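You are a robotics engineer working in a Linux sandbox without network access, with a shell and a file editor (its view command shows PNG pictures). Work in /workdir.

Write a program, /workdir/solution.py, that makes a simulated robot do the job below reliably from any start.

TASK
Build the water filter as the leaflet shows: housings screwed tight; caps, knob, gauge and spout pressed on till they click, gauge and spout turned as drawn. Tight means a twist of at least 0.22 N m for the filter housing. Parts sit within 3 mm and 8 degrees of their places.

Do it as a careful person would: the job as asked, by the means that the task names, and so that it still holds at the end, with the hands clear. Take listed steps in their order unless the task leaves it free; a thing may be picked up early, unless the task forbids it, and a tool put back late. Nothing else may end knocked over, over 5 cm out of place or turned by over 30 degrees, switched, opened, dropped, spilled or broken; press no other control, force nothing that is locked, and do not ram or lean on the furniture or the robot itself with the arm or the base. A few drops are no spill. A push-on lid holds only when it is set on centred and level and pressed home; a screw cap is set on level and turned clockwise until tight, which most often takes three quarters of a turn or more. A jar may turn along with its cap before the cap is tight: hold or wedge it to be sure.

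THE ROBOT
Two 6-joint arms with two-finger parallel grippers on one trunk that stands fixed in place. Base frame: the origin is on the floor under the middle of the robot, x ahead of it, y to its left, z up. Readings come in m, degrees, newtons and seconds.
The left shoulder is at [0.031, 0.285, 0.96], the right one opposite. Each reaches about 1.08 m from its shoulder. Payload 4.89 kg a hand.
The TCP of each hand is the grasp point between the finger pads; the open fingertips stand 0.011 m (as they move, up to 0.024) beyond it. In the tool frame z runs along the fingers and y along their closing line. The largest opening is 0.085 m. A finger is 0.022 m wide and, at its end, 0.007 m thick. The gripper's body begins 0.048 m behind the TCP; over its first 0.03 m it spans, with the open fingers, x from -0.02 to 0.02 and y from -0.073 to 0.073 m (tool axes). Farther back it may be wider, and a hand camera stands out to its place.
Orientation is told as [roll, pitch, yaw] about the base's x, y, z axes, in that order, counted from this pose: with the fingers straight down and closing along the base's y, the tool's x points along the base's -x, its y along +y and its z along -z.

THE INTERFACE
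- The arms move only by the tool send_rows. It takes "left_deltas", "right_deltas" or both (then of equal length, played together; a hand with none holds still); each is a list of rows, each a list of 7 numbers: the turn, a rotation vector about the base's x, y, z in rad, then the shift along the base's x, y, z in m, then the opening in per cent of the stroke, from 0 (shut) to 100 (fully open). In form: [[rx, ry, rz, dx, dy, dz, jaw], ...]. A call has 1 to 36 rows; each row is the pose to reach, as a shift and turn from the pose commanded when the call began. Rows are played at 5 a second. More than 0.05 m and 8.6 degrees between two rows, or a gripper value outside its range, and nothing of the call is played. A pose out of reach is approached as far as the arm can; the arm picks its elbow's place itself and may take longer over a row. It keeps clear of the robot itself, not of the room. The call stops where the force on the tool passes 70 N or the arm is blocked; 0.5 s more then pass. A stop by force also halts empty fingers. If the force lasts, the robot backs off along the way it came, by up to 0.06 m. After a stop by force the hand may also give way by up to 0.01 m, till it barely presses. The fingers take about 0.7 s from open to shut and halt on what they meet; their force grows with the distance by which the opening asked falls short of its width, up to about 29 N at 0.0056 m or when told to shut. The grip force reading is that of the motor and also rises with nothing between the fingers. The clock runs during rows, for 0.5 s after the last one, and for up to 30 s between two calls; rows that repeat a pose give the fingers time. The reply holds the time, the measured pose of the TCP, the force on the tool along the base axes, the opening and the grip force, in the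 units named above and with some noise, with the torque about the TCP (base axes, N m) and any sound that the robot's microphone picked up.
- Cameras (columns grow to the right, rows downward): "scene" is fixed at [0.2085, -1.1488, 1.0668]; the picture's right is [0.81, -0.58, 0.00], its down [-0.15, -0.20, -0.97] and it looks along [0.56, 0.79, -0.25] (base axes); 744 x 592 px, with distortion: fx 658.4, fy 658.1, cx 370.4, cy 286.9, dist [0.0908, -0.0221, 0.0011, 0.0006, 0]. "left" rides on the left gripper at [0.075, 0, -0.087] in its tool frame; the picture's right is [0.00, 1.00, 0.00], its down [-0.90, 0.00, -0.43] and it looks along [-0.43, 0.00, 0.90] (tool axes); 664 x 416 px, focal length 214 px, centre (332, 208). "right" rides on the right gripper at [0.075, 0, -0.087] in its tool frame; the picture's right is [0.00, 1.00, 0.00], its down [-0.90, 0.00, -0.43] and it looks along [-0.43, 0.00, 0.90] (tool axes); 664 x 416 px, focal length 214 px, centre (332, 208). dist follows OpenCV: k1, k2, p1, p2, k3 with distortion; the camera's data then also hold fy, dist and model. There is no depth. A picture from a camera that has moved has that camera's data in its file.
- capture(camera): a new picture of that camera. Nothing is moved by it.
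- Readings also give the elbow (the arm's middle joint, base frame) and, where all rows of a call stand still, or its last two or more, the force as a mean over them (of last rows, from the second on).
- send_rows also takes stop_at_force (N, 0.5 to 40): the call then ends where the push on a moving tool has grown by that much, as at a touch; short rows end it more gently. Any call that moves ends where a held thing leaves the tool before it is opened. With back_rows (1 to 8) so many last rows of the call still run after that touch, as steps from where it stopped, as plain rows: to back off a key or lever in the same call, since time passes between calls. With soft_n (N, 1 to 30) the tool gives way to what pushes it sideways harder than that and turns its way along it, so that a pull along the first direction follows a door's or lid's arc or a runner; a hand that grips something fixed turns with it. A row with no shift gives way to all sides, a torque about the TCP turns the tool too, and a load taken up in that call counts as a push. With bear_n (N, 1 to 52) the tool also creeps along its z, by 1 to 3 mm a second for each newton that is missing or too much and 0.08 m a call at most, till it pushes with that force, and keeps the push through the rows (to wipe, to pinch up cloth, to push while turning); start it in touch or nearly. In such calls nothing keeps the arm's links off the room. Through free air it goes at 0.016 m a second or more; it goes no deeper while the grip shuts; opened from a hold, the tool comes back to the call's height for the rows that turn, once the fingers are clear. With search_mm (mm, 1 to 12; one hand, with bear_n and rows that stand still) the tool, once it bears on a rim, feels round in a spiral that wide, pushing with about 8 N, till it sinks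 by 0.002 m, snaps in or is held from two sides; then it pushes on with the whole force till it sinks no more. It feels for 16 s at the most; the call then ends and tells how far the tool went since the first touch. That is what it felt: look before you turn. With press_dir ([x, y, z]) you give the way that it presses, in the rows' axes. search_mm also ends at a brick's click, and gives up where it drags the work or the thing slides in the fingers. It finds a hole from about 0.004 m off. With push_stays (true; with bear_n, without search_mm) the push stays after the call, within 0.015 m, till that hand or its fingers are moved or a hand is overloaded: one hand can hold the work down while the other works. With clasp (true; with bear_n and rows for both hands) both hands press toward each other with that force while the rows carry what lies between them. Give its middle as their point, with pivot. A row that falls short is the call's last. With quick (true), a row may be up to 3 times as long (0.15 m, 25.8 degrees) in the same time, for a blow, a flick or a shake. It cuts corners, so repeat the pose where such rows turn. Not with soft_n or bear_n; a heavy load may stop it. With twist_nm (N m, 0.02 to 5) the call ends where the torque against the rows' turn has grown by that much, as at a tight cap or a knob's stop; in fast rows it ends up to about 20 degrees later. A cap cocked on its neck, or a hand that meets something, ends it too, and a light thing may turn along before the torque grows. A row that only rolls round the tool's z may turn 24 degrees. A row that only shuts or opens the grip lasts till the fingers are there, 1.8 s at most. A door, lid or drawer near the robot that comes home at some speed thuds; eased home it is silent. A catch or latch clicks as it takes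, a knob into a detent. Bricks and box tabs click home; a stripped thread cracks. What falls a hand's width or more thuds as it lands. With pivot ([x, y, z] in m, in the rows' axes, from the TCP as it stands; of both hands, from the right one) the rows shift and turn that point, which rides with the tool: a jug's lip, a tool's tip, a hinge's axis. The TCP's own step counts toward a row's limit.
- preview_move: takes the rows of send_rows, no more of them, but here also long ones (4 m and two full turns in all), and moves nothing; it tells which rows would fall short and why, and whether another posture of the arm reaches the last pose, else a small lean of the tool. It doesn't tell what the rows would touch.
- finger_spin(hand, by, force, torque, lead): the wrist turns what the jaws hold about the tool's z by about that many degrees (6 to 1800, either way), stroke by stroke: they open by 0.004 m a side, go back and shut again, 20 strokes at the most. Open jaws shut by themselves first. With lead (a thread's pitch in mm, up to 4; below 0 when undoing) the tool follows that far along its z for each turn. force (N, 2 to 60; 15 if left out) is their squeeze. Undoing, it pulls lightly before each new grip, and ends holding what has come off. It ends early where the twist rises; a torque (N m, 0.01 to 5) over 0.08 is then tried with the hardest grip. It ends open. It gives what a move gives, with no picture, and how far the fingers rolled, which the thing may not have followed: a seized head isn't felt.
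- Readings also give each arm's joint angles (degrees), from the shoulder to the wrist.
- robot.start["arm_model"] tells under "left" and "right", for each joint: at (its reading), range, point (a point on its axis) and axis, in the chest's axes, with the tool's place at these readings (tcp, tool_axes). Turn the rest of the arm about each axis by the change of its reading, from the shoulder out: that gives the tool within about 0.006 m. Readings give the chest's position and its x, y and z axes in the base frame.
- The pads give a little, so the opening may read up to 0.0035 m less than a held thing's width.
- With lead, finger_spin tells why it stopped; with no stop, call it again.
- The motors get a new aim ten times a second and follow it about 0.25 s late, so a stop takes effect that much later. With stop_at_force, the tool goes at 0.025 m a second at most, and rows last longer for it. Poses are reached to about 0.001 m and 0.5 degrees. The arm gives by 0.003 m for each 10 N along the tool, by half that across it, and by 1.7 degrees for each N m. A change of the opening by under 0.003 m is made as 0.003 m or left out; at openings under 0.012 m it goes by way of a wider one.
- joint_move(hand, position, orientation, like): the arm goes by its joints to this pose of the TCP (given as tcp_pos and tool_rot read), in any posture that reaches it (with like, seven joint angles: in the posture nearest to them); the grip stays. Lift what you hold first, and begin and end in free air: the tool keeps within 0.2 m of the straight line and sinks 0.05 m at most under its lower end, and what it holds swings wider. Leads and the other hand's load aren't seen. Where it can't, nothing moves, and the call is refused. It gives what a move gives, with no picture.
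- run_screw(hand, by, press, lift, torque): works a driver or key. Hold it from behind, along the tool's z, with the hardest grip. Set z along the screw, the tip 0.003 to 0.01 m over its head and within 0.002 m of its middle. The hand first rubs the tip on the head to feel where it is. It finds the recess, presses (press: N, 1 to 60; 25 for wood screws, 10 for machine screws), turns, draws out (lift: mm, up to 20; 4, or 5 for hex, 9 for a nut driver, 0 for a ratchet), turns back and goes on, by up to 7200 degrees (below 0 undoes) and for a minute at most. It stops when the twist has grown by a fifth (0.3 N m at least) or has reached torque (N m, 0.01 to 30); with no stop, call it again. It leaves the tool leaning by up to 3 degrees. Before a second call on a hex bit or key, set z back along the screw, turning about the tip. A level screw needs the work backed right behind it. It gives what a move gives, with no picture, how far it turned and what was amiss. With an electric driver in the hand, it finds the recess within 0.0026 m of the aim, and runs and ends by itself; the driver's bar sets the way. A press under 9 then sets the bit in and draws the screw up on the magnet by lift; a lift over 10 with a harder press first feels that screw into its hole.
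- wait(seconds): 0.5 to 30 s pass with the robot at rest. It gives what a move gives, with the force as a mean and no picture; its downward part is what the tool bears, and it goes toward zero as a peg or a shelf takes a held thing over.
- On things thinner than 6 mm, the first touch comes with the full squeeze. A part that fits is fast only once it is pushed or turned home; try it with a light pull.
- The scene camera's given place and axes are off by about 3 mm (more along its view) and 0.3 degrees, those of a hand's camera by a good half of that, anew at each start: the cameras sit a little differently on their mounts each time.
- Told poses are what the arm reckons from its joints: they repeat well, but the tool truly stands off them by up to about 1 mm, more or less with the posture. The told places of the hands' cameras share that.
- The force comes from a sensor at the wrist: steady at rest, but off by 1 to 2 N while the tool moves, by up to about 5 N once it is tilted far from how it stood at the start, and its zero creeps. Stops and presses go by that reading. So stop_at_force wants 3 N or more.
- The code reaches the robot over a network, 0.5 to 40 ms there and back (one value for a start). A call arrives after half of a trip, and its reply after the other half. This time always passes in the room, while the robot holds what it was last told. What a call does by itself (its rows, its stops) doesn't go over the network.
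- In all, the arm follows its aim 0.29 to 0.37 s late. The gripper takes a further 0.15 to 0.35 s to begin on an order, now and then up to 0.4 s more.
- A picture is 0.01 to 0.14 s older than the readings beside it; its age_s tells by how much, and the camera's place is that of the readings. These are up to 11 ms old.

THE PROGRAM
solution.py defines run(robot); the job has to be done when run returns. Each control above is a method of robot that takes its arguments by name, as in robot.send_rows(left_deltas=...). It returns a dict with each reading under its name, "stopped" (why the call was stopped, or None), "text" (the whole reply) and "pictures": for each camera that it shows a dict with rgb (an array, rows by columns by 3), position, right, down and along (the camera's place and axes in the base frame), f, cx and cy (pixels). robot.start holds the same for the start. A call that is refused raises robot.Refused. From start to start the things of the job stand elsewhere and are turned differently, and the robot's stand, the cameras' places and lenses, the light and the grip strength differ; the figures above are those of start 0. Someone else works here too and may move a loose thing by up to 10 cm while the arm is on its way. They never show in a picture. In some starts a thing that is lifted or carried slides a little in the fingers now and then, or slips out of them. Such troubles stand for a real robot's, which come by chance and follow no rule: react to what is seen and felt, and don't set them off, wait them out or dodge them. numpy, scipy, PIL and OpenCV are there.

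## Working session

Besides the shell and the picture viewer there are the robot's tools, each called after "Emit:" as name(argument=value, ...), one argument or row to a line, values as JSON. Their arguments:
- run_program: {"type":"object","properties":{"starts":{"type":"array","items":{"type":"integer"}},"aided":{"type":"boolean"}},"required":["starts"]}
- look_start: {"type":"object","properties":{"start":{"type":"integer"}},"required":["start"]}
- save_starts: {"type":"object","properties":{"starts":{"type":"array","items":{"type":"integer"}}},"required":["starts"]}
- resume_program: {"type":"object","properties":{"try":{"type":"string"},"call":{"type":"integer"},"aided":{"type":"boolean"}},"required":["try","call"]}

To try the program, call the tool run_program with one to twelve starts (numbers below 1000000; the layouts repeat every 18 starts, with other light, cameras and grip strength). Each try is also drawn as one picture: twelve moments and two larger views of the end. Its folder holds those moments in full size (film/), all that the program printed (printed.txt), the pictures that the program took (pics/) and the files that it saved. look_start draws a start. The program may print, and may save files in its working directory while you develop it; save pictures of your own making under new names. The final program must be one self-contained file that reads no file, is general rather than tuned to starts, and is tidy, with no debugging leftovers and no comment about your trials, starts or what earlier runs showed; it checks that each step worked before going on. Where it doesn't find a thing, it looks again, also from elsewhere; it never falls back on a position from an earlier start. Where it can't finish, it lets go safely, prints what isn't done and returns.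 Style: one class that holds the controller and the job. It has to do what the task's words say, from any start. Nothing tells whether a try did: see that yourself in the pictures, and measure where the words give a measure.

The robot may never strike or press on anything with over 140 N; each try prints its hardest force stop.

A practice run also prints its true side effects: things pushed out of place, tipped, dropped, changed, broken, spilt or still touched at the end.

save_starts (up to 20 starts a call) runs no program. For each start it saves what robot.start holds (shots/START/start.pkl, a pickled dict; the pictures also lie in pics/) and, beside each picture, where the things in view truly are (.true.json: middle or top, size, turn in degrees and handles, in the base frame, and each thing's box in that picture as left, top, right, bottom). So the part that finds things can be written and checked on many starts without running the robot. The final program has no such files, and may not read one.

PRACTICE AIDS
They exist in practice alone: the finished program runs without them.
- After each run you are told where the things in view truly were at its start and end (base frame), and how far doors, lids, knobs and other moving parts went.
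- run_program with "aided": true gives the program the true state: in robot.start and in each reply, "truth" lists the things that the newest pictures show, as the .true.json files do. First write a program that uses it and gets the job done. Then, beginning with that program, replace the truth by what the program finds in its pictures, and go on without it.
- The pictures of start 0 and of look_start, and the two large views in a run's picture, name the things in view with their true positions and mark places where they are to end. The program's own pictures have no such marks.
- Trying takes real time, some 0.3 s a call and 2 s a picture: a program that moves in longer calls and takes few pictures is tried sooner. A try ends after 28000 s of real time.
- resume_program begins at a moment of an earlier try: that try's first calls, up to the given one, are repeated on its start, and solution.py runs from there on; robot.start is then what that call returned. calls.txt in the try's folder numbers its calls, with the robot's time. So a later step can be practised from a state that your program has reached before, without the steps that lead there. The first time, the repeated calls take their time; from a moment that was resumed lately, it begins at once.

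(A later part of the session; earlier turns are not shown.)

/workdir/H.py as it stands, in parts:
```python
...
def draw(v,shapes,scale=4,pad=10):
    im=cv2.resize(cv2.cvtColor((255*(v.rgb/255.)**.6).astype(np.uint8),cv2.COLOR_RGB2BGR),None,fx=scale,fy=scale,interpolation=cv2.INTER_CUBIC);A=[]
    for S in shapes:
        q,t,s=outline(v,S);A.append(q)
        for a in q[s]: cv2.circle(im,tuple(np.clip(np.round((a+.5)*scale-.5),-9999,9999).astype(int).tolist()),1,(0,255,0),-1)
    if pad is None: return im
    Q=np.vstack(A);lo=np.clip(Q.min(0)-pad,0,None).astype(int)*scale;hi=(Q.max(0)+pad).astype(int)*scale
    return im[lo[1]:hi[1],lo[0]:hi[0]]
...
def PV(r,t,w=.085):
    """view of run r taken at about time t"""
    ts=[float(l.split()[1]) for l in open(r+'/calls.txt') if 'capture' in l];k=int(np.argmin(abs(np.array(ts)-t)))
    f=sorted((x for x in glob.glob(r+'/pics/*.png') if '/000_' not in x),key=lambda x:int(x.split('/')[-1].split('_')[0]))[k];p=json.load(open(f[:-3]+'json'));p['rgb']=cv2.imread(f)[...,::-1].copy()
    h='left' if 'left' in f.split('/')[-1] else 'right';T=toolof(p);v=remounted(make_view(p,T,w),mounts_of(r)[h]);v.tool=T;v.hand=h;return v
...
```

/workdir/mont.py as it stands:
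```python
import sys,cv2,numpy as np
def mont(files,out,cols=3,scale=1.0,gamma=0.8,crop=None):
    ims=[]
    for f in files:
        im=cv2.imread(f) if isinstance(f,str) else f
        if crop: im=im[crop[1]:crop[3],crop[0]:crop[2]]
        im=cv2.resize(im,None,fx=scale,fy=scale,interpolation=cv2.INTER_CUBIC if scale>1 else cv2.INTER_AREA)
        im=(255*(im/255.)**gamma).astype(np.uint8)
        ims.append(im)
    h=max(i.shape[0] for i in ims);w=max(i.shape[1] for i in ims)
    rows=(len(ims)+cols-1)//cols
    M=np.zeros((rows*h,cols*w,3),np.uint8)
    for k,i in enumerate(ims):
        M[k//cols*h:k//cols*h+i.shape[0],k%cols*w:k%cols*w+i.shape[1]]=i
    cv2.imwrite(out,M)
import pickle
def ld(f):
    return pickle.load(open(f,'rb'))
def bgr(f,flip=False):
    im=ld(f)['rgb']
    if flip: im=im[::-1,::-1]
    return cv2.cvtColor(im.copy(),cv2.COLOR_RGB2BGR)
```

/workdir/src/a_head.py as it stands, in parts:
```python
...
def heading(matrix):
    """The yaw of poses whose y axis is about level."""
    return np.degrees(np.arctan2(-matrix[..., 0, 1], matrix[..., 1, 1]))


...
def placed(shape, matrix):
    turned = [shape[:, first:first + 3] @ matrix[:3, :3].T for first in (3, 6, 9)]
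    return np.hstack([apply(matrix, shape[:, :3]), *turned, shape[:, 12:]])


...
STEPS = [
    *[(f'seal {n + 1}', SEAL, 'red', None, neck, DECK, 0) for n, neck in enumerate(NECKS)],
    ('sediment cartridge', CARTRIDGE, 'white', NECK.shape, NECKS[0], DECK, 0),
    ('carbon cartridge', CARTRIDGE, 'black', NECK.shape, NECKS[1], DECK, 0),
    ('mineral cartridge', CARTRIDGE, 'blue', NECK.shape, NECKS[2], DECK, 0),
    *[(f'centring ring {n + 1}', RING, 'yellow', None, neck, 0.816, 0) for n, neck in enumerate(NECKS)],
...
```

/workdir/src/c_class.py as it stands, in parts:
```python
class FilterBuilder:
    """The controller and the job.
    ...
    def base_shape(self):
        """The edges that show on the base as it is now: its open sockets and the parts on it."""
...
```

```bash
cd /workdir && sed -n 400,790p src/c_class.py
```

```text
                effort += (hand != self.hand) / 2
                options.append((effort, hand, grip_on(kind, lean, back / 1000, aside / 1000)))
        sides = np.arange(0, 36, kind.faces // 10)
        alike = np.arange(0, 36, kind.period // 10 or 1)
        ends = (sides[:, None] + alike) % 36
        over = kind.entry + HOVER + 0.02
        lift = max(kind.height - kind.pinch + 0.04, goal[2, 3] + over - start[2, 3])
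        best = Record(cost=np.inf)
        for effort, hand, grip in sorted(options, key=lambda option: option[0]):
            if effort >= best.cost:
                break
            grips = SPINS @ grip
            picks = self.costs(hand, part, start @ grips[sides], kind.to_grip, lift)
            if effort + picks.min() >= best.cost:
                continue
            places = self.costs(hand, part, goal @ grips, kind.to_free, over)
            totals = effort + picks[:, None] + places[ends]
            side, turn = np.unravel_index(totals.argmin(), totals.shape)
            if totals.min() < best.cost:
                best = Record(cost=totals.min(), hand=hand, grip=grips[sides[side]], spin=SPINS[alike[turn]])
        return best if best.cost < np.inf else None

    def free_spots(self, part):
        """A few level places among the parts' first places, far from everything and near this part."""
        spots = np.dstack([MAP, self.ground])[::4, ::4].reshape(-1, 3)
        border = cv2.convexHull(np.float32(self.homes))
        spots = spots[[cv2.pointPolygonTest(border, (x, y), False) > 0 for x, y, _ in spots.tolist()]]
        around = self.ground_at(spots[:, None] + np.vstack([ring_of(0.015, 0), ring_of(0.035, 0, 16)]))
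        spots = spots[(around == spots[:, 2:]).all(1) & (spots[:, 2] <= BOARD)]
        room = np.array([norm(self.obstacles(part)[:, :2] - spot[:2], axis=1).min() for spot in spots])
        worth = np.minimum(room, 0.11) - 0.08 * norm(spots - part.pose[:3, 3], axis=1)
        chosen = []
        for index in np.argsort(-worth):
            if room[index] > 0.035 and all(norm(spots[index] - other) > 0.07 for other in chosen):
                chosen.append(spots[index])
        return chosen[:6]

    def lift_over(self, part, tool):
        """How far a tool that grips the part has to rise till its fingers are well over it."""
        tips = apply(tool, corners(hand_boxes(part.kind.width)[:2]))
        return apply(part.pose, part.kind.hull)[:, 2].max() + 0.02 - tips[..., 2].min()

    def within_reach(self, tool, span=0.8):
        """The pose, drawn toward the shoulder as far as is needed to reach it."""
        inward = np.array([0.06, 0.42 * SIDES[self.hand], tool[2, 3]]) - tool[:3, 3]
        tools = np.array([pose(share * inward) @ tool for share in np.arange(0, 0.4, 0.005)])
        return tools[np.argmax(reachable(self.hand, tools, span, 180))]

    # Seeing

    def look(self):
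        shot = self.robot.capture(camera=self.hand)
        self.truth = shot.get('truth')  #D
        __import__('pickle').dump(dict(tool=self.tool(), width=self.reading('gripper_width'), hand=self.hand, mounts=self.mounts, base=self.base, truth=self.truth, back=self.back, homes=self.homes, rails=self.rails, held=self.held and self.held.name, parts=[{k: v for k, v in vars(p).items() if k not in ('kind', 'socket')} for p in self.parts]), open('k_%06.1f.pkl' % self.reply.get('time', 0), 'wb'))  #D
        view = make_view(shot['pictures'][self.hand], self.tool(), self.reading('gripper_width'))
        view.hand = self.hand
        return remounted(view, self.mounts.get(self.hand, np.zeros(6)))

    def look_at(self, part, yaw):
        points = apply(part.pose, part.kind.hull)
        place = np.array([*points.mean(0)[:2], points[:, 2].max() + 0.05])
        if abs(place[1] - self.base[1, 3]) > 0.19:
            self.use('left' if place[1] > self.base[1, 3] else 'right')
        for lift in np.arange(0, 0.2, 0.015):
            tool = self.within_reach(tool_pose(place + lift * UP, pitch=-10, yaw=yaw) @ pose([0.01, 0, 0]))
            if self.gap(hand_boxes(STROKE), tool[None])[0] > 0.02:
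                break
        self.travel(tool, STROKE)
        return self.look()

    def look_round(self, yaw, place=None):
        """Pictures of the whole table, after three from over a place if one is given."""
        views = []
        for turn in (-70, 0, 70) if place is not None else ():
            self.travel(self.within_reach(tool_pose([*place[:2], 0.9], yaw=np.clip(yaw + turn, -100, 100))), STROKE)
            views.append(self.look())
        for hand in sorted(SIDES, key=lambda hand: hand != self.hand):
            self.use(hand)
            for x, y in SURVEY[hand]:
                self.travel(self.within_reach(tool_pose([x, y, 0.912], pitch=-10 * (yaw == 0), yaw=yaw)), STROKE)
                views.append(self.look())
        return views

    def get_bearings(self):
        """Finds the base, measures on it how the hand cameras sit, maps the table and finds the parts."""
        for yaw in (0, 50, -50):
            views = self.look_round(yaw)
            if self.find_base(views):
                break
        else:
            raise LookupError('the base was not found')
        for hand in sorted(SIDES, key=lambda hand: hand != self.hand):
            self.calibrate(hand)
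        views = [remounted(view, self.mounts[view.hand]) for view in views]
        self.map_table(views)
        self.find_parts(views)
        found = [part for part in self.parts if part.pose is not None]
        self.homes = [part.pose[:2, 3] for part in found] + [self.base[:2, 3]]
        self.back = max(x for x, _ in self.homes) + 0.065
        self.find_rails(views)
        np.save('ground.npy', self.ground)  #D

    def find_base(self, views):
        """Takes each likely neck for each of the three in turn, and tries the base at all yaws about it."""
        cells = np.dstack([MAP, np.full(MAP.shape[:2], TABLE)]).reshape(-1, 3)
        necks = [found[:3, 3] for _, found in search(views, NECK, 'grey', 0, cells, 10)]
        if not necks:
            return False
        shape = self.base_shape()
        starts = [pose(yaw=yaw) @ pose([-u, -v, 0]) for yaw in range(0, 360, 2) for u, v in NECKS]
        start = scan(views, shape[::2], starts, np.array(necks))
        score, base = align(views, shape, start, start, [3, 3, 0, 0, 0, 2], (4, 3, 2, 1.5))
        self.note('base', None, score, base)  #D
        if score > 0.3:
            self.base = base
        return score > 0.3

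    def calibrate(self, hand):
        self.use(hand)
        place = apply(self.base, [-0.05 - 0.08 * SIDES[hand], -0.035, 0.145])
        views = []
        for yaw in np.array([-80, 0, 80]) - 25 * SIDES[hand]:
            self.travel(self.within_reach(tool_pose(place, yaw=yaw)), STROKE)
            views.append(self.look())
        shape = self.base_shape()

        def model(values):
            moved = placed(shape, nudged(self.base, values[:6], self.base))
            return [(remounted(view, values[6:]), moved) for view in views]

        values = fit(model, [3, 3, 0, 0, 0, 3, 3, 3, 4, 0.3, 0.3, 0.3], (8, 6, 5, 4, 3, 2, 1.5, 1.5))
        self.base, self.mounts[hand] = nudged(self.base, values[:6], self.base), values[6:]
        self.note('calibrate %s' % values.round(1), None, np.mean([match([v], s) for v, s in model(values * np.repeat([0, 1], 6))]), self.base)  #D

    def map_table(self, views):
        """Maps the height of the ground: the table, the base's deck and the wooden boards."""
        cells = np.dstack([MAP, np.full(MAP.shape[:2], BOARD)])
        wood = share(views, 'wood', np.zeros((1, 3)), cells.reshape(-1, 3)).reshape(MAP.shape[:2]) > 0.2
        wood = cv2.morphologyEx(np.uint8(wood & ~self.on_base(cells)), cv2.MORPH_OPEN, np.ones((5, 5)))
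        boards = np.zeros_like(wood)
        for border in cv2.findContours(wood, cv2.RETR_EXTERNAL, cv2.CHAIN_APPROX_SIMPLE)[0]:
            rectangle = cv2.minAreaRect(border)
            if min(rectangle[1]) * CELL > 0.12:
                cv2.fillConvexPoly(boards, cv2.boxPoints(rectangle).round().astype(np.int32), 1)
        self.ground = np.where(self.on_base(cells), DECK, np.where(boards, BOARD, TABLE))

    def find_rails(self, views):
        """Finds which way the pairs of rails run on which seals lie."""
        places = [part.pose[:3, 3] for part in self.parts
                  if part.kind is SEAL and part.pose is not None and abs(part.pose[2, 3] - RAILS) < 0.004]
        choices = [[placed(RAIL_PAIR, pose(place, yaw=yaw)) for place in places] for yaw in range(180)]
        pairs = max(choices, key=lambda pairs: sum(match(views, pair)[0] for pair in pairs))
        self.rails = [pair[:, :3] for pair in pairs]

    def is_seen(self, part, views, score, found):
        return score > part.kind.least and share(views, part.colour, apply(found, part.kind.spots))[0] > 0.4

    def find_parts(self, views):
        """Keeps the loose parts that are still seen where they were, and searches for the others."""
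        loose = [part for part in self.parts if part.state == 'loose']
        for part in loose:
            if part.pose is not None and not self.is_seen(part, views, *align_resting(views, part.kind, part.pose)):
                part.pose = None
        order = ['red', 'yellow', 'teal', 'blue', 'black', 'white', 'grey', 'busy']
        for part in sorted(loose, key=lambda part: (order.index(part.colour), -part.kind.width)):
            alike = [other for other in loose if other.pose is None and other.kind is part.kind
                     and other.colour == part.colour]
            if alike and alike[0] is part:
                found = self.search_for(part, views, len(alike))
                for other, (score, place) in zip(alike, sorted(found, key=lambda entry: -entry[1][1, 3])):
                    other.pose = place
                    self.note('found ' + other.name, other, score, place)  #D

    def search_for(self, part, views, count):
        """The best few matches and poses for this kind of part, away from all that is known to be something else."""
        kind, fallen = part.kind, part.lost_at is not None
        known = [(middle(other.kind, other.pose), other.kind.width / 2 + other.kind.offset)
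                 for other in self.parts if other.pose is not None]
        known += [((self.base @ other.seat)[:3, 3], 0.008) for other in self.parts if other.socket is not None]
        free = MAP[..., 0] < self.back if self.homes else apply(inv(self.base), np.dstack([MAP, self.ground]))[..., 1] < 0.15
        for at, size in known:
            free &= norm(MAP - at[:2], axis=2) > size
        cells = []
        for level in (TABLE, BOARD, DECK, *([RAILS] if kind is SEAL else [])):
            layer = np.uint8(self.ground == (BOARD if level == RAILS else level))
            flat = MAP[free & (cv2.dilate(layer, np.ones((3, 3)), iterations=int(kind.width / 2 / CELL + 1 + kind.offset / CELL)) > 0)]
            cells.append(np.c_[flat, np.full(len(flat), level)])
        found = []
        for lean in (*kind.rests, 15, 30, 45, 60, 75):
            for score, place in search(views, kind, part.colour, lean, np.vstack(cells), count + 5):
                if kind.least - 0.2 < score and (score < kind.least + 0.05 or lean):
                    score, place = settle(views, kind, place)
                doubts = sum(norm(place[:3, 3] - spot) < 0.012 for spot in part.doubts)
                found.append((score - 0.15 * doubts - 0.03 * (lean > 0) - 0.05 * (lean not in kind.rests), place))
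            chosen, taken = [], list(known)
            for score, place in sorted(found, key=lambda entry: -entry[0]):
                centre, radius = middle(kind, place), kind.width / 2 + kind.offset
                if score > kind.least - 0.1 and all(norm((centre - at)[:2]) > max(radius, size) for at, size in taken):
                    chosen.append((score, place))
                    taken.append((centre, radius))
            if len(chosen) >= count and chosen[count - 1][0] > kind.least and (lean == kind.rests[-1] or not fallen):
                break
        self.log('   search', part.name, np.round([score for score, _ in chosen[count - 1:count + 1]], 2))  #D
        return chosen[:count]

    def inspect(self, part):
        """Looks at a loose part from close by, and finds it anew if it is not there."""
        for yaw in (0, 0, 50, -50, 90, -90):
            if part.pose is None:
                self.find_parts(self.look_round(yaw, part.lost_at))
            if part.pose is not None:
                view = self.look_at(part, yaw / 2)
                if self.sight(part, [view]):
                    return view
                part.doubts.append(part.pose[:3, 3])
                part.pose, part.lost_at = None, part.pose[:3, 3] if part.lost_at is None else part.lost_at
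        raise LookupError(f'the {part.name} was not found')

    def sight(self, part, views):
        """Whether the views show a loose part near its pose; if so, the pose is brought up to date."""
        kind = part.kind
        score, found = settle(views, kind, part.pose)
        if kind.finish == 'press' and kind is not SPOUT and abs(tilt(found) - 90) > 60:
            score, found = right_way_up(views, kind, score, found)
        self.note('sight%d' % len(views), part, score, found, views[-1])  #D
        if not self.is_seen(part, views, score + 0.05, found):
            return False
        part.pose = read_dial(views, found) if kind is GAUGE and tilt(found) < 70 else found
        return True

    def sight_base(self, view):
        if self.held:
            view = hidden(view, [apply(self.tool() @ inv(self.held.grip), self.held.kind.hull)])
        score, base = align([view], self.base_shape(), self.base, self.base, [2, 2, 0, 0, 0, 0.5], (4, 3, 2, 1.5))
        self.note('base %s' % (1000 * (base - self.base)[:2, 3]).round(1), None, score, base)  #D
        if score < 0.2:
            raise RuntimeError('the base is not where it was')
        self.base = base

    def sight_held(self, view):
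        """Measures how the part lies between the fingers, where it may have slid or swung."""
        part, tool = self.held, self.tool()
        kind, guess = part.kind, tool @ inv(part.grip)
        pinch = tool @ pose([0, 0, fingertip(kind.width) - kind.depth])
        spread = [1.5, 0.4, 1.5, 0.5, 2, 3 if kind.period and kind.faces == 10 else 0]
        score, found = align([view], kind.shape, guess, pinch, spread)
        slides = np.array(list(product(np.arange(-8, 8.1), [0], np.arange(-4, 20.1)))) @ tool[:3, :3].T / 1000
        for swings, margin in (([0], 0.08), (range(-30, 31, 3), 0.18)):
            starts = [nudged(guess, [0, 0, 0, 0, swing, 0], pinch) for swing in swings]
            other, slid = align([view], kind.shape, scan([view], kind.shape, starts, slides, 3), pinch, spread)
            if other > score + margin:
                self.log('   slid: %.2f against %.2f' % (other, score))  #D
                score, found = other, slid
        if kind is GAUGE and tilt(found) < 20:
            found = read_dial([view], found)
        self.note('held', part, score, found, view, [placed(kind.shape, found), placed(self.base_shape(), self.base)])  #D
        self.log('      in hand', (1000 * (inv(tool) @ (found - guess))[:3, 3]).round(1), '%.1f deg' % apart(found, guess)[1])  #D
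        if score > 0.25:
            part.grip = inv(found) @ tool

    def line_up(self, part, goal, entry, on_base):
        """Carries the held part over a goal (a function that gives it) and corrects its place by sight."""
        height = entry + HOVER
        self.travel(raised(goal() @ part.grip, height))
        for _ in range(3):
            view = self.look()
            self.sight_held(view)
            if on_base:
                self.sight_base(view)
            tool = raised(goal() @ part.grip, height)
            distance, angle = apart(tool, self.tool())
            if angle > 3 and not np.isfinite(self.costs(self.hand, part, (goal() @ part.grip)[None], part.kind.to_free)[0]):
                raise RuntimeError('it has slid too far in the fingers')
            self.move(tool, step=0.01)
            if distance < 0.002 and angle < 2:
                break
        self.idle_force = self.reading('force')[2]
        return goal()

    # Moving

    def reading(self, name):
        return self.reply[f'{self.hand}_{name}']

    def tool(self):
        return tool_pose(self.reading('tcp_pos'), *self.reading('tool_rot'))

    def play(self, tools, **options):
        """Plays tool poses as one call and tells why it was stopped, if it was."""
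        now = self.tool()
        rows = [[*Rotation.from_matrix(tool[:3, :3] @ now[:3, :3].T).as_rotvec().tolist(),
                 *(tool - now)[:3, 3].tolist(), 100 * self.opening / STROKE] for tool in tools]
        self.reply = self.robot.send_rows(**{f'{self.hand}_deltas': rows}, **options)
        self.clicked |= any(sound in str(self.reply.get('heard')) for sound in ('snap', 'click'))
        stopped, part = self.reply['stopped'], self.held
        if self.reply.get('heard') or stopped: self.log('   *', self.reply.get('heard'), str(stopped)[:70])  #D
        if part and ('left the tool' in str(stopped) or self.reading('gripper_width') < 0.6 * part.kind.width):
            self.lose(part)
            raise RuntimeError('it slipped out of the fingers')
        return stopped

    def move(self, tool, step=0.045, **options):
        """Goes straight to a tool pose, easing in and out."""
        now = self.tool()
        (halfway,), angle = between(self.hand, now, tool, [0.5])
        if angle > 165:
            self.move(halfway)
            return self.move(tool)
        count = int(np.clip(1.5 * max(apart(now, tool)[0] / step, angle / 8) + 1, 1, 35))
        times = np.minimum(np.arange(1, count + 2) / count, 1)
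        stopped = self.play(between(self.hand, now, tool, times ** 2 * (3 - 2 * times))[0], **options)
        distance, angle = apart(self.tool(), tool)
        if not options and (stopped or distance > 0.008 or angle > 3):
            self.log('   off by', distance, angle, self.reply['text'][:300])  #D
            raise RuntimeError('the arm was held up on its way')

    def travel(self, tool, opening=None):
        """Goes to a tool pose by the lowest clear way: up, across and down."""
        now, part = self.tool(), self.held
        opening = self.opening if opening is None else opening
        boxes = hand_boxes(part.kind.width) if part else np.vstack([hand_boxes(self.opening), hand_boxes(opening)[:6]])
        shares = np.linspace(0, 1, int(apart(now, tool)[0] / 0.012 + apart(now, tool)[1] / 8) + 2)
        for height in min(now[2, 3], tool[2, 3]) + np.arange(0, 0.3, 0.012):
            start, end = (self.within_reach(raised(matrix, height - matrix[2, 3]), 0.812) if height > matrix[2, 3]
                          else matrix for matrix in (now, tool))
            way = between(self.hand, start, end, shares)[0]
            bodies = [(boxes, way)]
            if part:
                bodies.append((np.array([[part.kind.hull.min(0), part.kind.hull.max(0)]]), way @ inv(part.grip)))
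            if all(min(self.headroom(*body).min(), self.gap(*body).min()) > 0.0115 for body in bodies):
                break
        if not reachable(self.hand, way, span=0.815, twist=165).all():
            self.log('SETB way', start.round(2), end.round(2), np.round(arm_posture(self.hand, way[::4]), 2))  #D
            raise RuntimeError('there is no clear way for the arm')
        if start[2, 3] > now[2, 3]:
            self.move(start, step=0.03)
        self.opening = opening
        self.move(end)
        if end[2, 3] > tool[2, 3]:
            self.move(tool, step=0.025)

    def bear(self, force, **options):
        self.play([self.tool()] * 8, bear_n=force, press_dir=[0, 0, -1], **options)

    def squeeze(self, part):
        self.idle_force = self.reading('force')[2]
        self.opening = 0.0
        self.play([self.tool()] * 2)
        self.log('   width', self.reading('gripper_width'), self.reading('force'))  #D
        if abs(self.reading('gripper_width') - part.kind.width) > 0.0045:
            self.opening = part.kind.to_grip
            self.play([self.tool()] * 2)
            raise RuntimeError('the fingers did not close on it')
        self.held = part

    def ease(self):
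        """Lifts the hand till it hardly presses any more."""
        for _ in range(3):
            push = self.reading('force')[2] - self.idle_force
            if push > 2.5:
                self.play([raised(self.tool(), (push - 0.5) / STIFFNESS)] * 2)

    def release(self):
        if self.held:
            self.ease()
            self.opening, self.held = self.held.kind.to_free, None
            self.play([self.tool()] * 2)

    def withdraw(self, part):
        self.move(raised(self.tool(), max(self.lift_over(part, self.tool()), 0.01)), step=0.02)

    def park(self):
        self.travel(tool_pose([0.45, 0.48 * SIDES[self.hand], 1.0]), STROKE)

    def use(self, hand):
        if hand != self.hand:
            self.park()
            self.hand = hand


def run(robot):
    FilterBuilder(robot).build()
```

```bash
cd /workdir && cat H.py ed.py build.py; ls runs/019_start7 | head -30; grep -n -A40 "== drip grid" runs/019_start7/log.txt | cut -c1-200 | head -120
```

```text
import glob,pickle,sys,os
os.environ.setdefault('OMP_NUM_THREADS','1')
for f in sorted(glob.glob('/workdir/src/*.py')): exec(compile(open(f).read(),f,'exec'))
from mont import mont,ld
np.set_printoptions(precision=2,suppress=True,linewidth=170)
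RUNS=sorted(glob.glob('/workdir/runs/015_*'),key=lambda r:int(r.split('start')[1]))
M=ld('/workdir/mounts.pkl')
CAM=np.eye(4);CAM[:3,:3]=np.array([[0,1,0],[-.90096,0,-.43389],[-.43389,0,.90096]]).T;CAM[:3,3]=[.075,0,-.087]
def toolof(p):
    C=np.eye(4);C[:3,:3]=np.array([p['right'],p['down'],p['along']]).T;C[:3,3]=p['position'];return C@inv(CAM)
def V(r,n,h=None):
    p=ld(f'{r}/{n}.pkl');v=make_view(p,toolof(p),.085)
    return remounted(v,M[r[9:]][h]) if h else v
def tr(r,name): return [t for t in ld(r+'/truth.pkl') if name in t['name']]
def draw(v,shapes,scale=4,pad=10):
    im=cv2.resize(cv2.cvtColor((255*(v.rgb/255.)**.6).astype(np.uint8),cv2.COLOR_RGB2BGR),None,fx=scale,fy=scale,interpolation=cv2.INTER_CUBIC);A=[]
    for S in shapes:
        q,t,s=outline(v,S);A.append(q)
        for a in q[s]: cv2.circle(im,tuple(np.clip(np.round((a+.5)*scale-.5),-9999,9999).astype(int).tolist()),1,(0,255,0),-1)
    if pad is None: return im
    Q=np.vstack(A);lo=np.clip(Q.min(0)-pad,0,None).astype(int)*scale;hi=(Q.max(0)+pad).astype(int)*scale
    return im[lo[1]:hi[1],lo[0]:hi[0]]
import json
def mounts_of(r):
    L=[np.array(l.split('[')[1].split(']')[0].split(),float)[6:] for l in open(r+'/log.txt') if 'calibrate' in l]
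    return {'right':L[0],'left':L[1]}
def PV(r,t,w=.085):
    """view of run r taken at about time t"""
    ts=[float(l.split()[1]) for l in open(r+'/calls.txt') if 'capture' in l];k=int(np.argmin(abs(np.array(ts)-t)))
    f=sorted((x for x in glob.glob(r+'/pics/*.png') if '/000_' not in x),key=lambda x:int(x.split('/')[-1].split('_')[0]))[k];p=json.load(open(f[:-3]+'json'));p['rgb']=cv2.imread(f)[...,::-1].copy()
    h='left' if 'left' in f.split('/')[-1] else 'right';T=toolof(p);v=remounted(make_view(p,T,w),mounts_of(r)[h]);v.tool=T;v.hand=h;return v
def crop(v,shapes,c,half=32,scale=6,gamma=.6):
    im=cv2.resize(cv2.cvtColor((255*(v.rgb/255.)**gamma).astype(np.uint8),cv2.COLOR_RGB2BGR),None,fx=scale,fy=scale,interpolation=cv2.INTER_CUBIC)
    for S in shapes:
        q,t,s=outline(v,S)
        for a in q[s]: cv2.circle(im,tuple(np.clip(np.round((a+.5)*scale-.5),-9999,9999).astype(int).tolist()),1,(0,255,0),-1)
    x,y=(np.clip(project(v,np.array(c)),half,[664-half,416-half])*scale).astype(int);return im[y-half*scale:y+half*scale,x-half*scale:x+half*scale]
import re
def sub(f,a,b,n=1):
    f='/workdir/src/'+{'a':'a_head.py','b':'b_vision.py','c':'c_class.py'}[f];s=open(f).read()
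    assert s.count(a)>=1,('missing',a[:70]);assert n==0 or s.count(a)==n,('count',s.count(a),a[:70])
    open(f,'w').write(s.replace(a,b))
def func(f,name,new):
    f='/workdir/src/'+{'a':'a_head.py','b':'b_vision.py','c':'c_class.py'}[f];L=open(f).read().split('\n')
    i=[k for k,l in enumerate(L) if re.match(r'(    )?def %s\('%name,l)];assert len(i)==1,(name,i);i=i[0]
    ind=len(L[i])-len(L[i].lstrip());j=i+1
    while j<len(L) and (not L[j].strip() or L[j].strip()=='#D' or len(L[j])-len(L[j].lstrip())>ind): j+=1
    while not L[j-1].strip() or L[j-1].strip()=='#D': j-=1
    L[i:j]=new.strip('\n').split('\n') if new else [];open(f,'w').write('\n'.join(L))
import glob,sys
s=''.join(open(f).read() for f in sorted(glob.glob('/workdir/src/*.py')))
if 'final' in sys.argv: s=''.join(l for l in s.splitlines(True) if not l.rstrip().endswith('#D'))
compile(s,'solution.py','exec');open('/workdir/solution.py','w').write(s);print(len(s.splitlines()),'lines')
calls.txt
d_0076.8_seal1_sight1.jpg
d_0087.6_seal1_sight2.jpg
d_0099.4_seal1_held.jpg
d_0105.8_seal1_confirm.jpg
d_0114.5_seal2_sight1.jpg
d_0119.7_seal2_sight2.jpg
d_0131.4_seal2_held.jpg
d_0132.7_seal2_held.jpg
d_0139.2_seal2_confirm.jpg
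d_0146.3_seal3_sight1.jpg
d_0151.2_seal3_sight2.jpg
d_0161.9_seal3_held.jpg
d_0168.2_seal3_confirm.jpg
d_0177.7_sedimentcartridge_sight1.jpg
d_0179.2_sedimentcartridge_sight2.jpg
d_0193.6_sedimentcartridge_held.jpg
d_0194.8_sedimentcartridge_held.jpg
d_0202.5_sedimentcartridge_confirm.jpg
d_0204.5_carboncartridge_sight1.jpg
d_0206.0_carboncartridge_sight2.jpg
d_0220.7_carboncartridge_held.jpg
d_0228.5_carboncartridge_confirm.jpg
d_0232.1_mineralcartridge_sight1.jpg
d_0233.6_mineralcartridge_sight2.jpg
d_0249.3_mineralcartridge_held.jpg
d_0256.7_mineralcartridge_confirm.jpg
d_0262.3_centringring1_sight1.jpg
d_0263.9_centringring1_sight2.jpg
d_0276.9_centringring1_held.jpg
307:1094.3    43 == drip grid
308-1097.7    43    sight1 0.47 [ 771.2 -410.4  736.5] tilt 0.0 yaw -0.3 err [ 0.2 -0.4  0.5] yaw -1 tilt 0
309-1097.7    44    plan right cost 2.0 lean 0 yaw -0 -> 87 [ 0.   0.  43.6] gaps 75 7
310-1099.4    44    sight2 0.51 [ 771.3 -410.4  736.5] tilt 0.0 yaw -0.3 err [ 0.3 -0.4  0.5] yaw -1 tilt 0
311-1104.5    44    width 0.012 [-0.8, 1.2, -0.3]
312-1111.7    44    held 0.46 [697.4 -81.4 790.6] tilt 1.6 yaw 87.0 err [ 0.4 -0.4  0.6] yaw 87 tilt 0
313-1111.7    44       in hand [ 1.1 -0.2 -0.5] 1.3 deg
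314-1111.7    44    base [-1.7 -1.7] 0.17 [730.3  52.1 736. ] tilt 0.0 yaw -92.7 err [ 0.3 -0.9  0. ] yaw -93 tilt 0
315-1111.7    44 SETBACK the base is not where it was
316-1118.9    46    held 0.47 [ 771.5 -410.5  754. ] tilt 0.9 yaw -0.4 err [-0.5 -0.5  1. ] yaw 0 tilt 1
317-1118.9    46       in hand [-0.7  0.1 -0.4] 0.8 deg
318-1122.8    46    * None stopped in row 10 (right hand): the force on the tool changed by as mu
319:1128.1    46 == drip grid
320-1130.5    46    sight1 0.47 [ 771.6 -410.4  736.5] tilt 0.0 yaw -0.4 err [ 0.6 -0.4  0.5] yaw 0 tilt 0
321-1130.5    46    plan right cost 2.0 lean 0 yaw -0 -> 87 [ 0.   0.  43.6] gaps 75 7
322-1132.8    46    sight2 0.50 [ 771.7 -410.4  736.5] tilt 0.0 yaw -0.5 err [ 0.7 -0.4  0.5] yaw 0 tilt 0
323-1138.2    46    width 0.012 [-0.7, 0.2, -0.2]
324-1145.3    46    held 0.44 [697.4 -80.3 790.3] tilt 1.3 yaw 87.7 err [-0.6 -0.3 -0.7] yaw 88 tilt 0
325-1145.3    46       in hand [ 1.2 -0.2 -0. ] 1.4 deg
326-1145.3    46    base [-1.7 -1.7] 0.19 [730.3  52.  736. ] tilt 0.0 yaw -92.7 err [ 0.3 -1.   0. ] yaw -93 tilt 0
327-1145.3    46 SETBACK the base is not where it was
328-1152.8    48    held 0.52 [ 771.8 -409.9  754.6] tilt 0.3 yaw 0.1 err [-0.2  0.1  0.6] yaw 0 tilt 1
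329-1152.8    48       in hand [-0.8  0.1 -0.8] 0.5 deg
330-1156.7    48    * None stopped in row 10 (right hand): the force on the tool changed by as mu
331:1161.7    48 == drip grid
332-1163.5    48    sight1 0.46 [ 772.2 -410.   736.5] tilt 0.0 yaw -1.0 err [0.2 0.  0.5] yaw -1 tilt 0
333-1163.5    48    plan right cost 2.0 lean 0 yaw -1 -> 87 [ 0.   0.  43.6] gaps 76 7
334-1165.8    49    sight2 0.51 [ 772.3 -410.   736.5] tilt 0.0 yaw -0.9 err [0.3 0.  0.5] yaw -1 tilt 0
335-1171.1    49    width 0.012 [-0.5, 0.9, -0.3]
336-1178.3    49    held 0.46 [696.8 -81.3 790.1] tilt 1.6 yaw 87.8 err [-0.2 -0.3  0.1] yaw 87 tilt 0
337-1178.3    49       in hand [ 1.3 -0.4  0.1] 1.6 deg
338-1178.3    49    base [-1.8 -1.6] 0.19 [730.3  52.1 736. ] tilt 0.0 yaw -92.7 err [ 0.3 -0.9  0. ] yaw -93 tilt 0
339-1178.3    49 SETBACK the base is not where it was
340-1185.7    50    held 0.50 [ 772.4 -409.8  754.6] tilt 0.3 yaw -0.8 err [0.4 0.2 0.6] yaw -1 tilt 2
341-1185.7    50       in hand [-0.3  0.2 -0.7] 0.1 deg
342-1189.6    50    * None stopped in row 11 (right hand): the force on the tool changed by as mu
343:1194.7    50 == drip grid
344-1196.4    50    sight1 0.46 [ 773.1 -409.8  736.5] tilt 0.0 yaw -1.4 err [0.1 0.2 0.5] yaw -2 tilt 0
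345-1196.4    51    plan right cost 2.0 lean 0 yaw -1 -> 87 [ 0.   0.  43.6] gaps 77 7
346-1198.8    51    sight2 0.49 [ 773.  -409.8  736.5] tilt 0.0 yaw -1.5 err [0.  0.2 0.5] yaw -2 tilt 0
347-1203.9    51    width 0.012 [-0.8, 0.8, -0.4]
348-1211.0    51    held 0.45 [697.  -80.7 790.1] tilt 1.1 yaw 87.1 err [ 0.  -0.7  0.1] yaw 87 tilt 0
349-1211.0    51       in hand [ 1.4 -0.2 -0.3] 1.3 deg
350-1211.0    51    base [-1.8 -1.7] 0.17 [730.2  52.  736. ] tilt 0.0 yaw -92.7 err [ 0.2 -1.   0. ] yaw -93 tilt 0
351-1211.0    51 SETBACK the base is not where it was
352-1218.5    53    held 0.52 [ 773.5 -408.9  754.5] tilt 0.2 yaw -2.2 err [-0.5  0.1  1.5] yaw -2 tilt 1
353-1218.5    53       in hand [-0.6  0.3 -0.8] 0.6 deg
354-1222.4    53    * None stopped in row 10 (right hand): the force on the tool changed by as mu
355:1227.5    53 == drip grid
356-1229.2    53    sight1 0.47 [ 773.7 -410.   736.5] tilt 0.0 yaw -0.9 err [-0.3  0.   0.5] yaw -1 tilt 0
357-1229.2    53    plan right cost 2.0 lean 0 yaw -91 -> -3 [ 0.   0.  43.6] gaps 69 7
358-1234.1    53    sight2 0.52 [ 773.9 -410.   736.5] tilt 0.0 yaw -1.2 err [-0.1  0.   0.5] yaw -1 tilt 0
359-1239.3    53    width 0.012 [-0.5, 0.6, -0.3]
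360-1246.5    54    held 0.40 [698.1 -79.8 791.3] tilt 1.2 yaw 87.2 err [ 0.1 -0.8  1.3] yaw 88 tilt 0
361-1246.5    54       in hand [-0.3  0.1 -1.2] 1.1 deg
362-1246.5    54    base [-1.2 -1.2] 0.34 [730.8  52.5 736. ] tilt 0.0 yaw -92.8 err [ 0.8 -0.5  0. ] yaw -93 tilt 0
363-1247.8    54    held 0.41 [694.3 -81.5 790.3] tilt 0.3 yaw 87.0 err [ 0.3 -0.5  1.3] yaw 88 tilt 1
364-1247.8    54       in hand [ 0.5  0.3 -0.4] 0.4 deg
365-1247.8    54    base [0.  0.4] 0.35 [730.9  52.9 736. ] tilt 0.0 yaw -92.7 err [ 0.9 -0.1  0. ] yaw -93 tilt 0
366-1250.9    54    * None stopped in row 7 (right hand): the force on the tool changed by as muc
367-1250.9    54    lowered: short 19.0 [-0.4, 0.4, -1.4]
368-1268.8    54    searched: short 8.4 [9.2, -5.8, 6.3]
369-1273.6    54    slid: 0.40 against 0.21
370-1273.6    54    held 0.40 [702.4 -80.4 773.7] tilt 0.6 yaw 87.9 err [  5.4  -1.4 -15.3] yaw 88 tilt 21
371-1273.6    54       in hand [-7.   0.1 16.1] 0.9 deg
372-1273.6    54    base [-1.2 -0.5] 0.35 [729.7  52.4 736. ] tilt 0.0 yaw -93.0 err [ 0.7 -0.6  0. ] yaw -93 tilt 0
373-1275.3    54    held 0.33 [693.7 -80.7 790. ] tilt 0.9 yaw 87.7 err [  5.7  -0.7 -15. ] yaw 88 tilt 22
374-1275.3    54       in hand [0.1 0.1 0.5] 0.7 deg
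375-1275.3    54    base [0. 0.] 0.36 [729.7  52.4 736. ] tilt 0.0 yaw -93.1 err [ 0.7 -0.6  0. ] yaw -93 tilt 0
376-1279.7    54    lowered: short -3.7 [-0.8, 1.2, 1.1]
377-1282.5    54    confirm 0.26 [693.6 -81.1 758.9] tilt 1.3 yaw -93.1 err [  3.6  -1.1 -10.1] yaw 87 tilt 16
378-1285.1    54    confirm 0.23 [693.5 -80.7 759.2] tilt 2.3 yaw -92.1 err [ 3.5 -0.7 -9.8] yaw 87 tilt 16
379-1288.9    54    confirm 0.26 [692.9 -82.  758.8] tilt 1.3 yaw -93.5 err [  2.9  -2.  -10.2] yaw 87 tilt 16
380-1292.8    55    confirm 0.24 [693.  -80.6 759.3] tilt 3.0 yaw -91.5 err [ 3.  -0.6 -9.7] yaw 87 tilt 16
381-1292.8    55 SETBACK it is not seen in its place
382:1294.8    55 == drip grid
383-1297.1    55    sight1 0.35 [692.9 -81.  759. ] tilt 0.0 yaw -93.7 err [  2.9  -1.  -10. ] yaw 87 tilt 16
384-1336.9   116    search drip grid []
385-1402.9   140    search drip grid [0.48]
386-1402.9   140    found drip grid 0.48 [ 558.1 -802.6  731.9] tilt 11.3 yaw 89.9 
387-1429.5   140    sight1 0.09 [ 549.9 -800.7  727.5] tilt 0.0 yaw 80.6 
388-1470.8   213    search drip grid [0.6]
389-1470.8   213    found drip grid 0.60 [636.3 533.5 736.2] tilt 78.7 yaw 90.6 
390-1502.9   213    sight1 0.58 [641.  543.6 732.7] tilt 103.3 yaw 99.4 
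391-1540.5   291    search drip grid []
392-1614.2   365    search drip grid []
393-1614.2   365 STOPPED the drip grid was not found
394-1648.5   365 END ['drip grid', 'spout']
```

```bash
cd /workdir && for s in 0 1 2 3 5 7 9 11 13 15 16 17; do echo "--- $s"; grep -h "SETB\|STOPPED\|END" runs/019_start$s/log.txt | cut -c1-150; done; grep -h "   base \[" runs/019_start*/log.txt | awk '{for(i=1;i<=NF;i++) if ($i ~ /^0\.[0-9][0-9]$/) {print $i; break}}' | sort -n | uniq -c | head -40
```

```text
--- 0
1233.8    48 END []
--- 1
 966.4    38 SETBACK it is no longer where it was
1138.8    47 END []
--- 2
1294.8    64 END []
--- 3
1114.8    43 END []
--- 5
1115.2    43 END []
--- 7
1111.7    44 SETBACK the base is not where it was
1145.3    46 SETBACK the base is not where it was
1178.3    49 SETBACK the base is not where it was
1211.0    51 SETBACK the base is not where it was
1292.8    55 SETBACK it is not seen in its place
1614.2   365 STOPPED the drip grid was not found
1648.5   365 END ['drip grid', 'spout']
--- 9
  90.1    17 SETBACK it slipped out of the fingers
 336.1    38 STOPPED the seal 1 was not found
 343.0    38 END ['seal 1', 'seal 2', 'seal 3', 'sediment cartridge', 'carbon cartridge', 'mineral cartridge', 'centring ring 1', 'centring ring 2', '
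--- 11
 889.6    29 SETBACK the base is not where it was
1231.9    44 END []
--- 13
1065.7    39 SETBACK it slipped out of the fingers
1241.2    48 SETBACK the arm was held up on its way
1619.7   818 STOPPED the spout was not found
1625.4   818 END ['spout']
--- 15
1246.8    71 END []
--- 16
 412.3    40 SETBACK it slipped out of the fingers
1154.5    93 SETBACK it is no longer where it was
1217.3    96 SETBACK the fingers did not close on it
1250.8    96 SETBACK the arm was held up on its way
1366.2   100 SETBACK it does not go home
1394.0   103 SETBACK it lies otherwise than it seemed
1451.6   104 SETBACK the arm was held up on its way
1492.0   107 SETBACK it slipped out of the fingers
1776.3   122 SETBACK it is not seen in its place
1793.2   123 SETBACK the base is not where it was
2240.3   916 STOPPED the spout was not found
2274.7   916 END ['spout']
--- 17
1123.4    43 END []
      1 0.09
      2 0.17
      1 0.18
      2 0.19
      1 0.20
      1 0.21
      1 0.22
      2 0.23
      1 0.25
      2 0.26
      3 0.27
      6 0.28
      7 0.29
      7 0.30
      9 0.31
     14 0.32
      4 0.33
      8 0.34
      8 0.35
      7 0.36
      6 0.37
      5 0.38
     11 0.39
      7 0.40
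      5 0.41
      4 0.42
      5 0.43
      4 0.44
      4 0.47
      1 0.48
      5 0.50
      8 0.51
      6 0.52
     10 0.53
     10 0.54
      7 0.55
     10 0.56
     15 0.57
     11 0.58
      9 0.59
```

```bash
cd /workdir && sed -n 280,306p runs/019_start7/log.txt | cut -c1-160; python3 - <<'E'
from H import *
r='runs/019_start7'
for t in ('1111.7','1247.8','1282.5'):
    k=ld(f'{r}/k_{t}.pkl')
    print(t,[(x['name'],x['centre'],x['yaw'],x['tilt']) for x in k['truth'] if 'tray' in x['name'] or 'grid' in x['name'] or 'base' in x['name']], (k['base']@k['parts'][17]['seat'])[:3,3]*1000, heading(k['base']))
ims=[]
for t in (1111.7,1247.8,1282.5):
    v=PV(r,t,.012)
    k=ld(f'{r}/k_{t}.pkl')
    B=FilterBuilder.__new__(FilterBuilder);B.parts=[Record(**p,kind=s[1],socket=s[3]) for p,s in zip(k['parts'],STEPS)];B.base=k['base']
    ims.append(draw(v,[placed(B.base_shape(),B.base)],2,None))
cv2.imwrite('m.png',np.vstack(ims[:2]))
E
```

```text
1004.2    40    pressed 18 short -0.1 [-3.9, -3.0, 18.6] True
1009.4    40    confirm 0.53 [694.7 153.7 749.7] tilt 1.3 yaw -96.6 
1009.4    40 == knob
1017.3    41    sight1 0.56 [ 730.  -242.3  732. ] tilt 0.0 yaw -0.0 
1017.3    41    plan right cost 1.2 lean 5 yaw 40 -> 57 [-1.1 -0.9 32.8] gaps 14 12
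1020.1    41    sight2 0.62 [ 729.8 -242.6  732. ] tilt 0.0 yaw -0.0 
1025.6    41    width 0.03 [-0.6, 0.7, -0.6]
1030.8    41    held 0.35 [687.3 -18.7 773.2] tilt 0.6 yaw 17.5 
1030.8    41       in hand [-0.4 -0.1 -0. ] 0.5 deg
1030.8    41    base [-0.3 -0.2] 0.27 [731.6  53.1 736. ] tilt 0.0 yaw -92.6 err [ 0.6 -0.9  0. ] yaw -93 tilt 0
1034.2    41    * None stopped in row 8 (right hand): the force on the tool changed by as muc
1034.2    41    lowered: short 1.4 [-0.5, 0.7, 0.7]
1036.5    41    * snap None
1036.5    41    pressed 18 short -0.4 [-6.1, -1.8, 18.8] True
1041.7    42    confirm 0.56 [685.7 -19.1 750.6] tilt 0.4 yaw -92.6 
1041.7    42 == drip tray
1045.0    42    sight1 0.68 [ 801.9 -300.8  730. ] tilt 0.0 yaw 0.0 err [-0.1 -0.8  0. ] yaw 0 tilt 0
1045.0    43    plan right cost 5.4 lean 20 yaw 90 -> -3 [-0.  -5.3 31.7] gaps 11 4
1051.7    43    sight2 0.67 [ 802.3 -300.6  730. ] tilt 0.0 yaw -0.3 err [ 0.3 -0.6  0. ] yaw 0 tilt 0
1057.4    43    width 0.054 [-1.3, 0.6, -0.3]
1068.4    43    held 0.43 [697.7 -80.4 768.3] tilt 0.7 yaw -92.9 err [ 0.7 -0.4  0.3] yaw -93 tilt 0
1068.4    43       in hand [-0.5  0.2  0.3] 0.5 deg
1068.4    43    base [0.4 0.7] 0.36 [732.   53.7 736. ] tilt 0.0 yaw -92.5 err [ 1.  -0.3  0. ] yaw -93 tilt 0
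1071.6    43    * None stopped in row 7 (right hand): the force on the tool changed by as muc
1071.6    43    lowered: short 4.6 [-0.4, 0.1, -0.8]
1089.3    43    searched: short -0.6 [0.3, 9.0, 5.3]
1094.3    43    confirm 0.55 [697.2 -81.4 748.6] tilt 2.4 yaw -93.9 err [ 2.2 -0.4 -0.4] yaw -94 tilt 0
1111.7 [('water filter base', [0.73, 0.053, 0.736], -93.0, 0), ('drip tray', [0.695, -0.081, 0.749], -94.0, 0), ('drip grid', [0.697, -0.081, 0.79], 87.0, 0)] [697.08 -79.86 738.  ] -92.53037631284144
1247.8 [('water filter base', [0.73, 0.053, 0.736], -93.0, 0), ('drip tray', [0.695, -0.081, 0.749], -94.0, 0), ('drip grid', [0.694, -0.081, 0.789], 88.0, 1)] [695.31 -80.95 738.  ] -92.7724086714043
1282.5 [('water filter base', [0.729, 0.053, 0.736], -93.0, 0), ('drip tray', [0.693, -0.08, 0.749], -93.0, 0), ('drip grid', [0.69, -0.08, 0.769], 87.0, 16)] [693.45 -80.86 738.  ] -93.11335335030367
```

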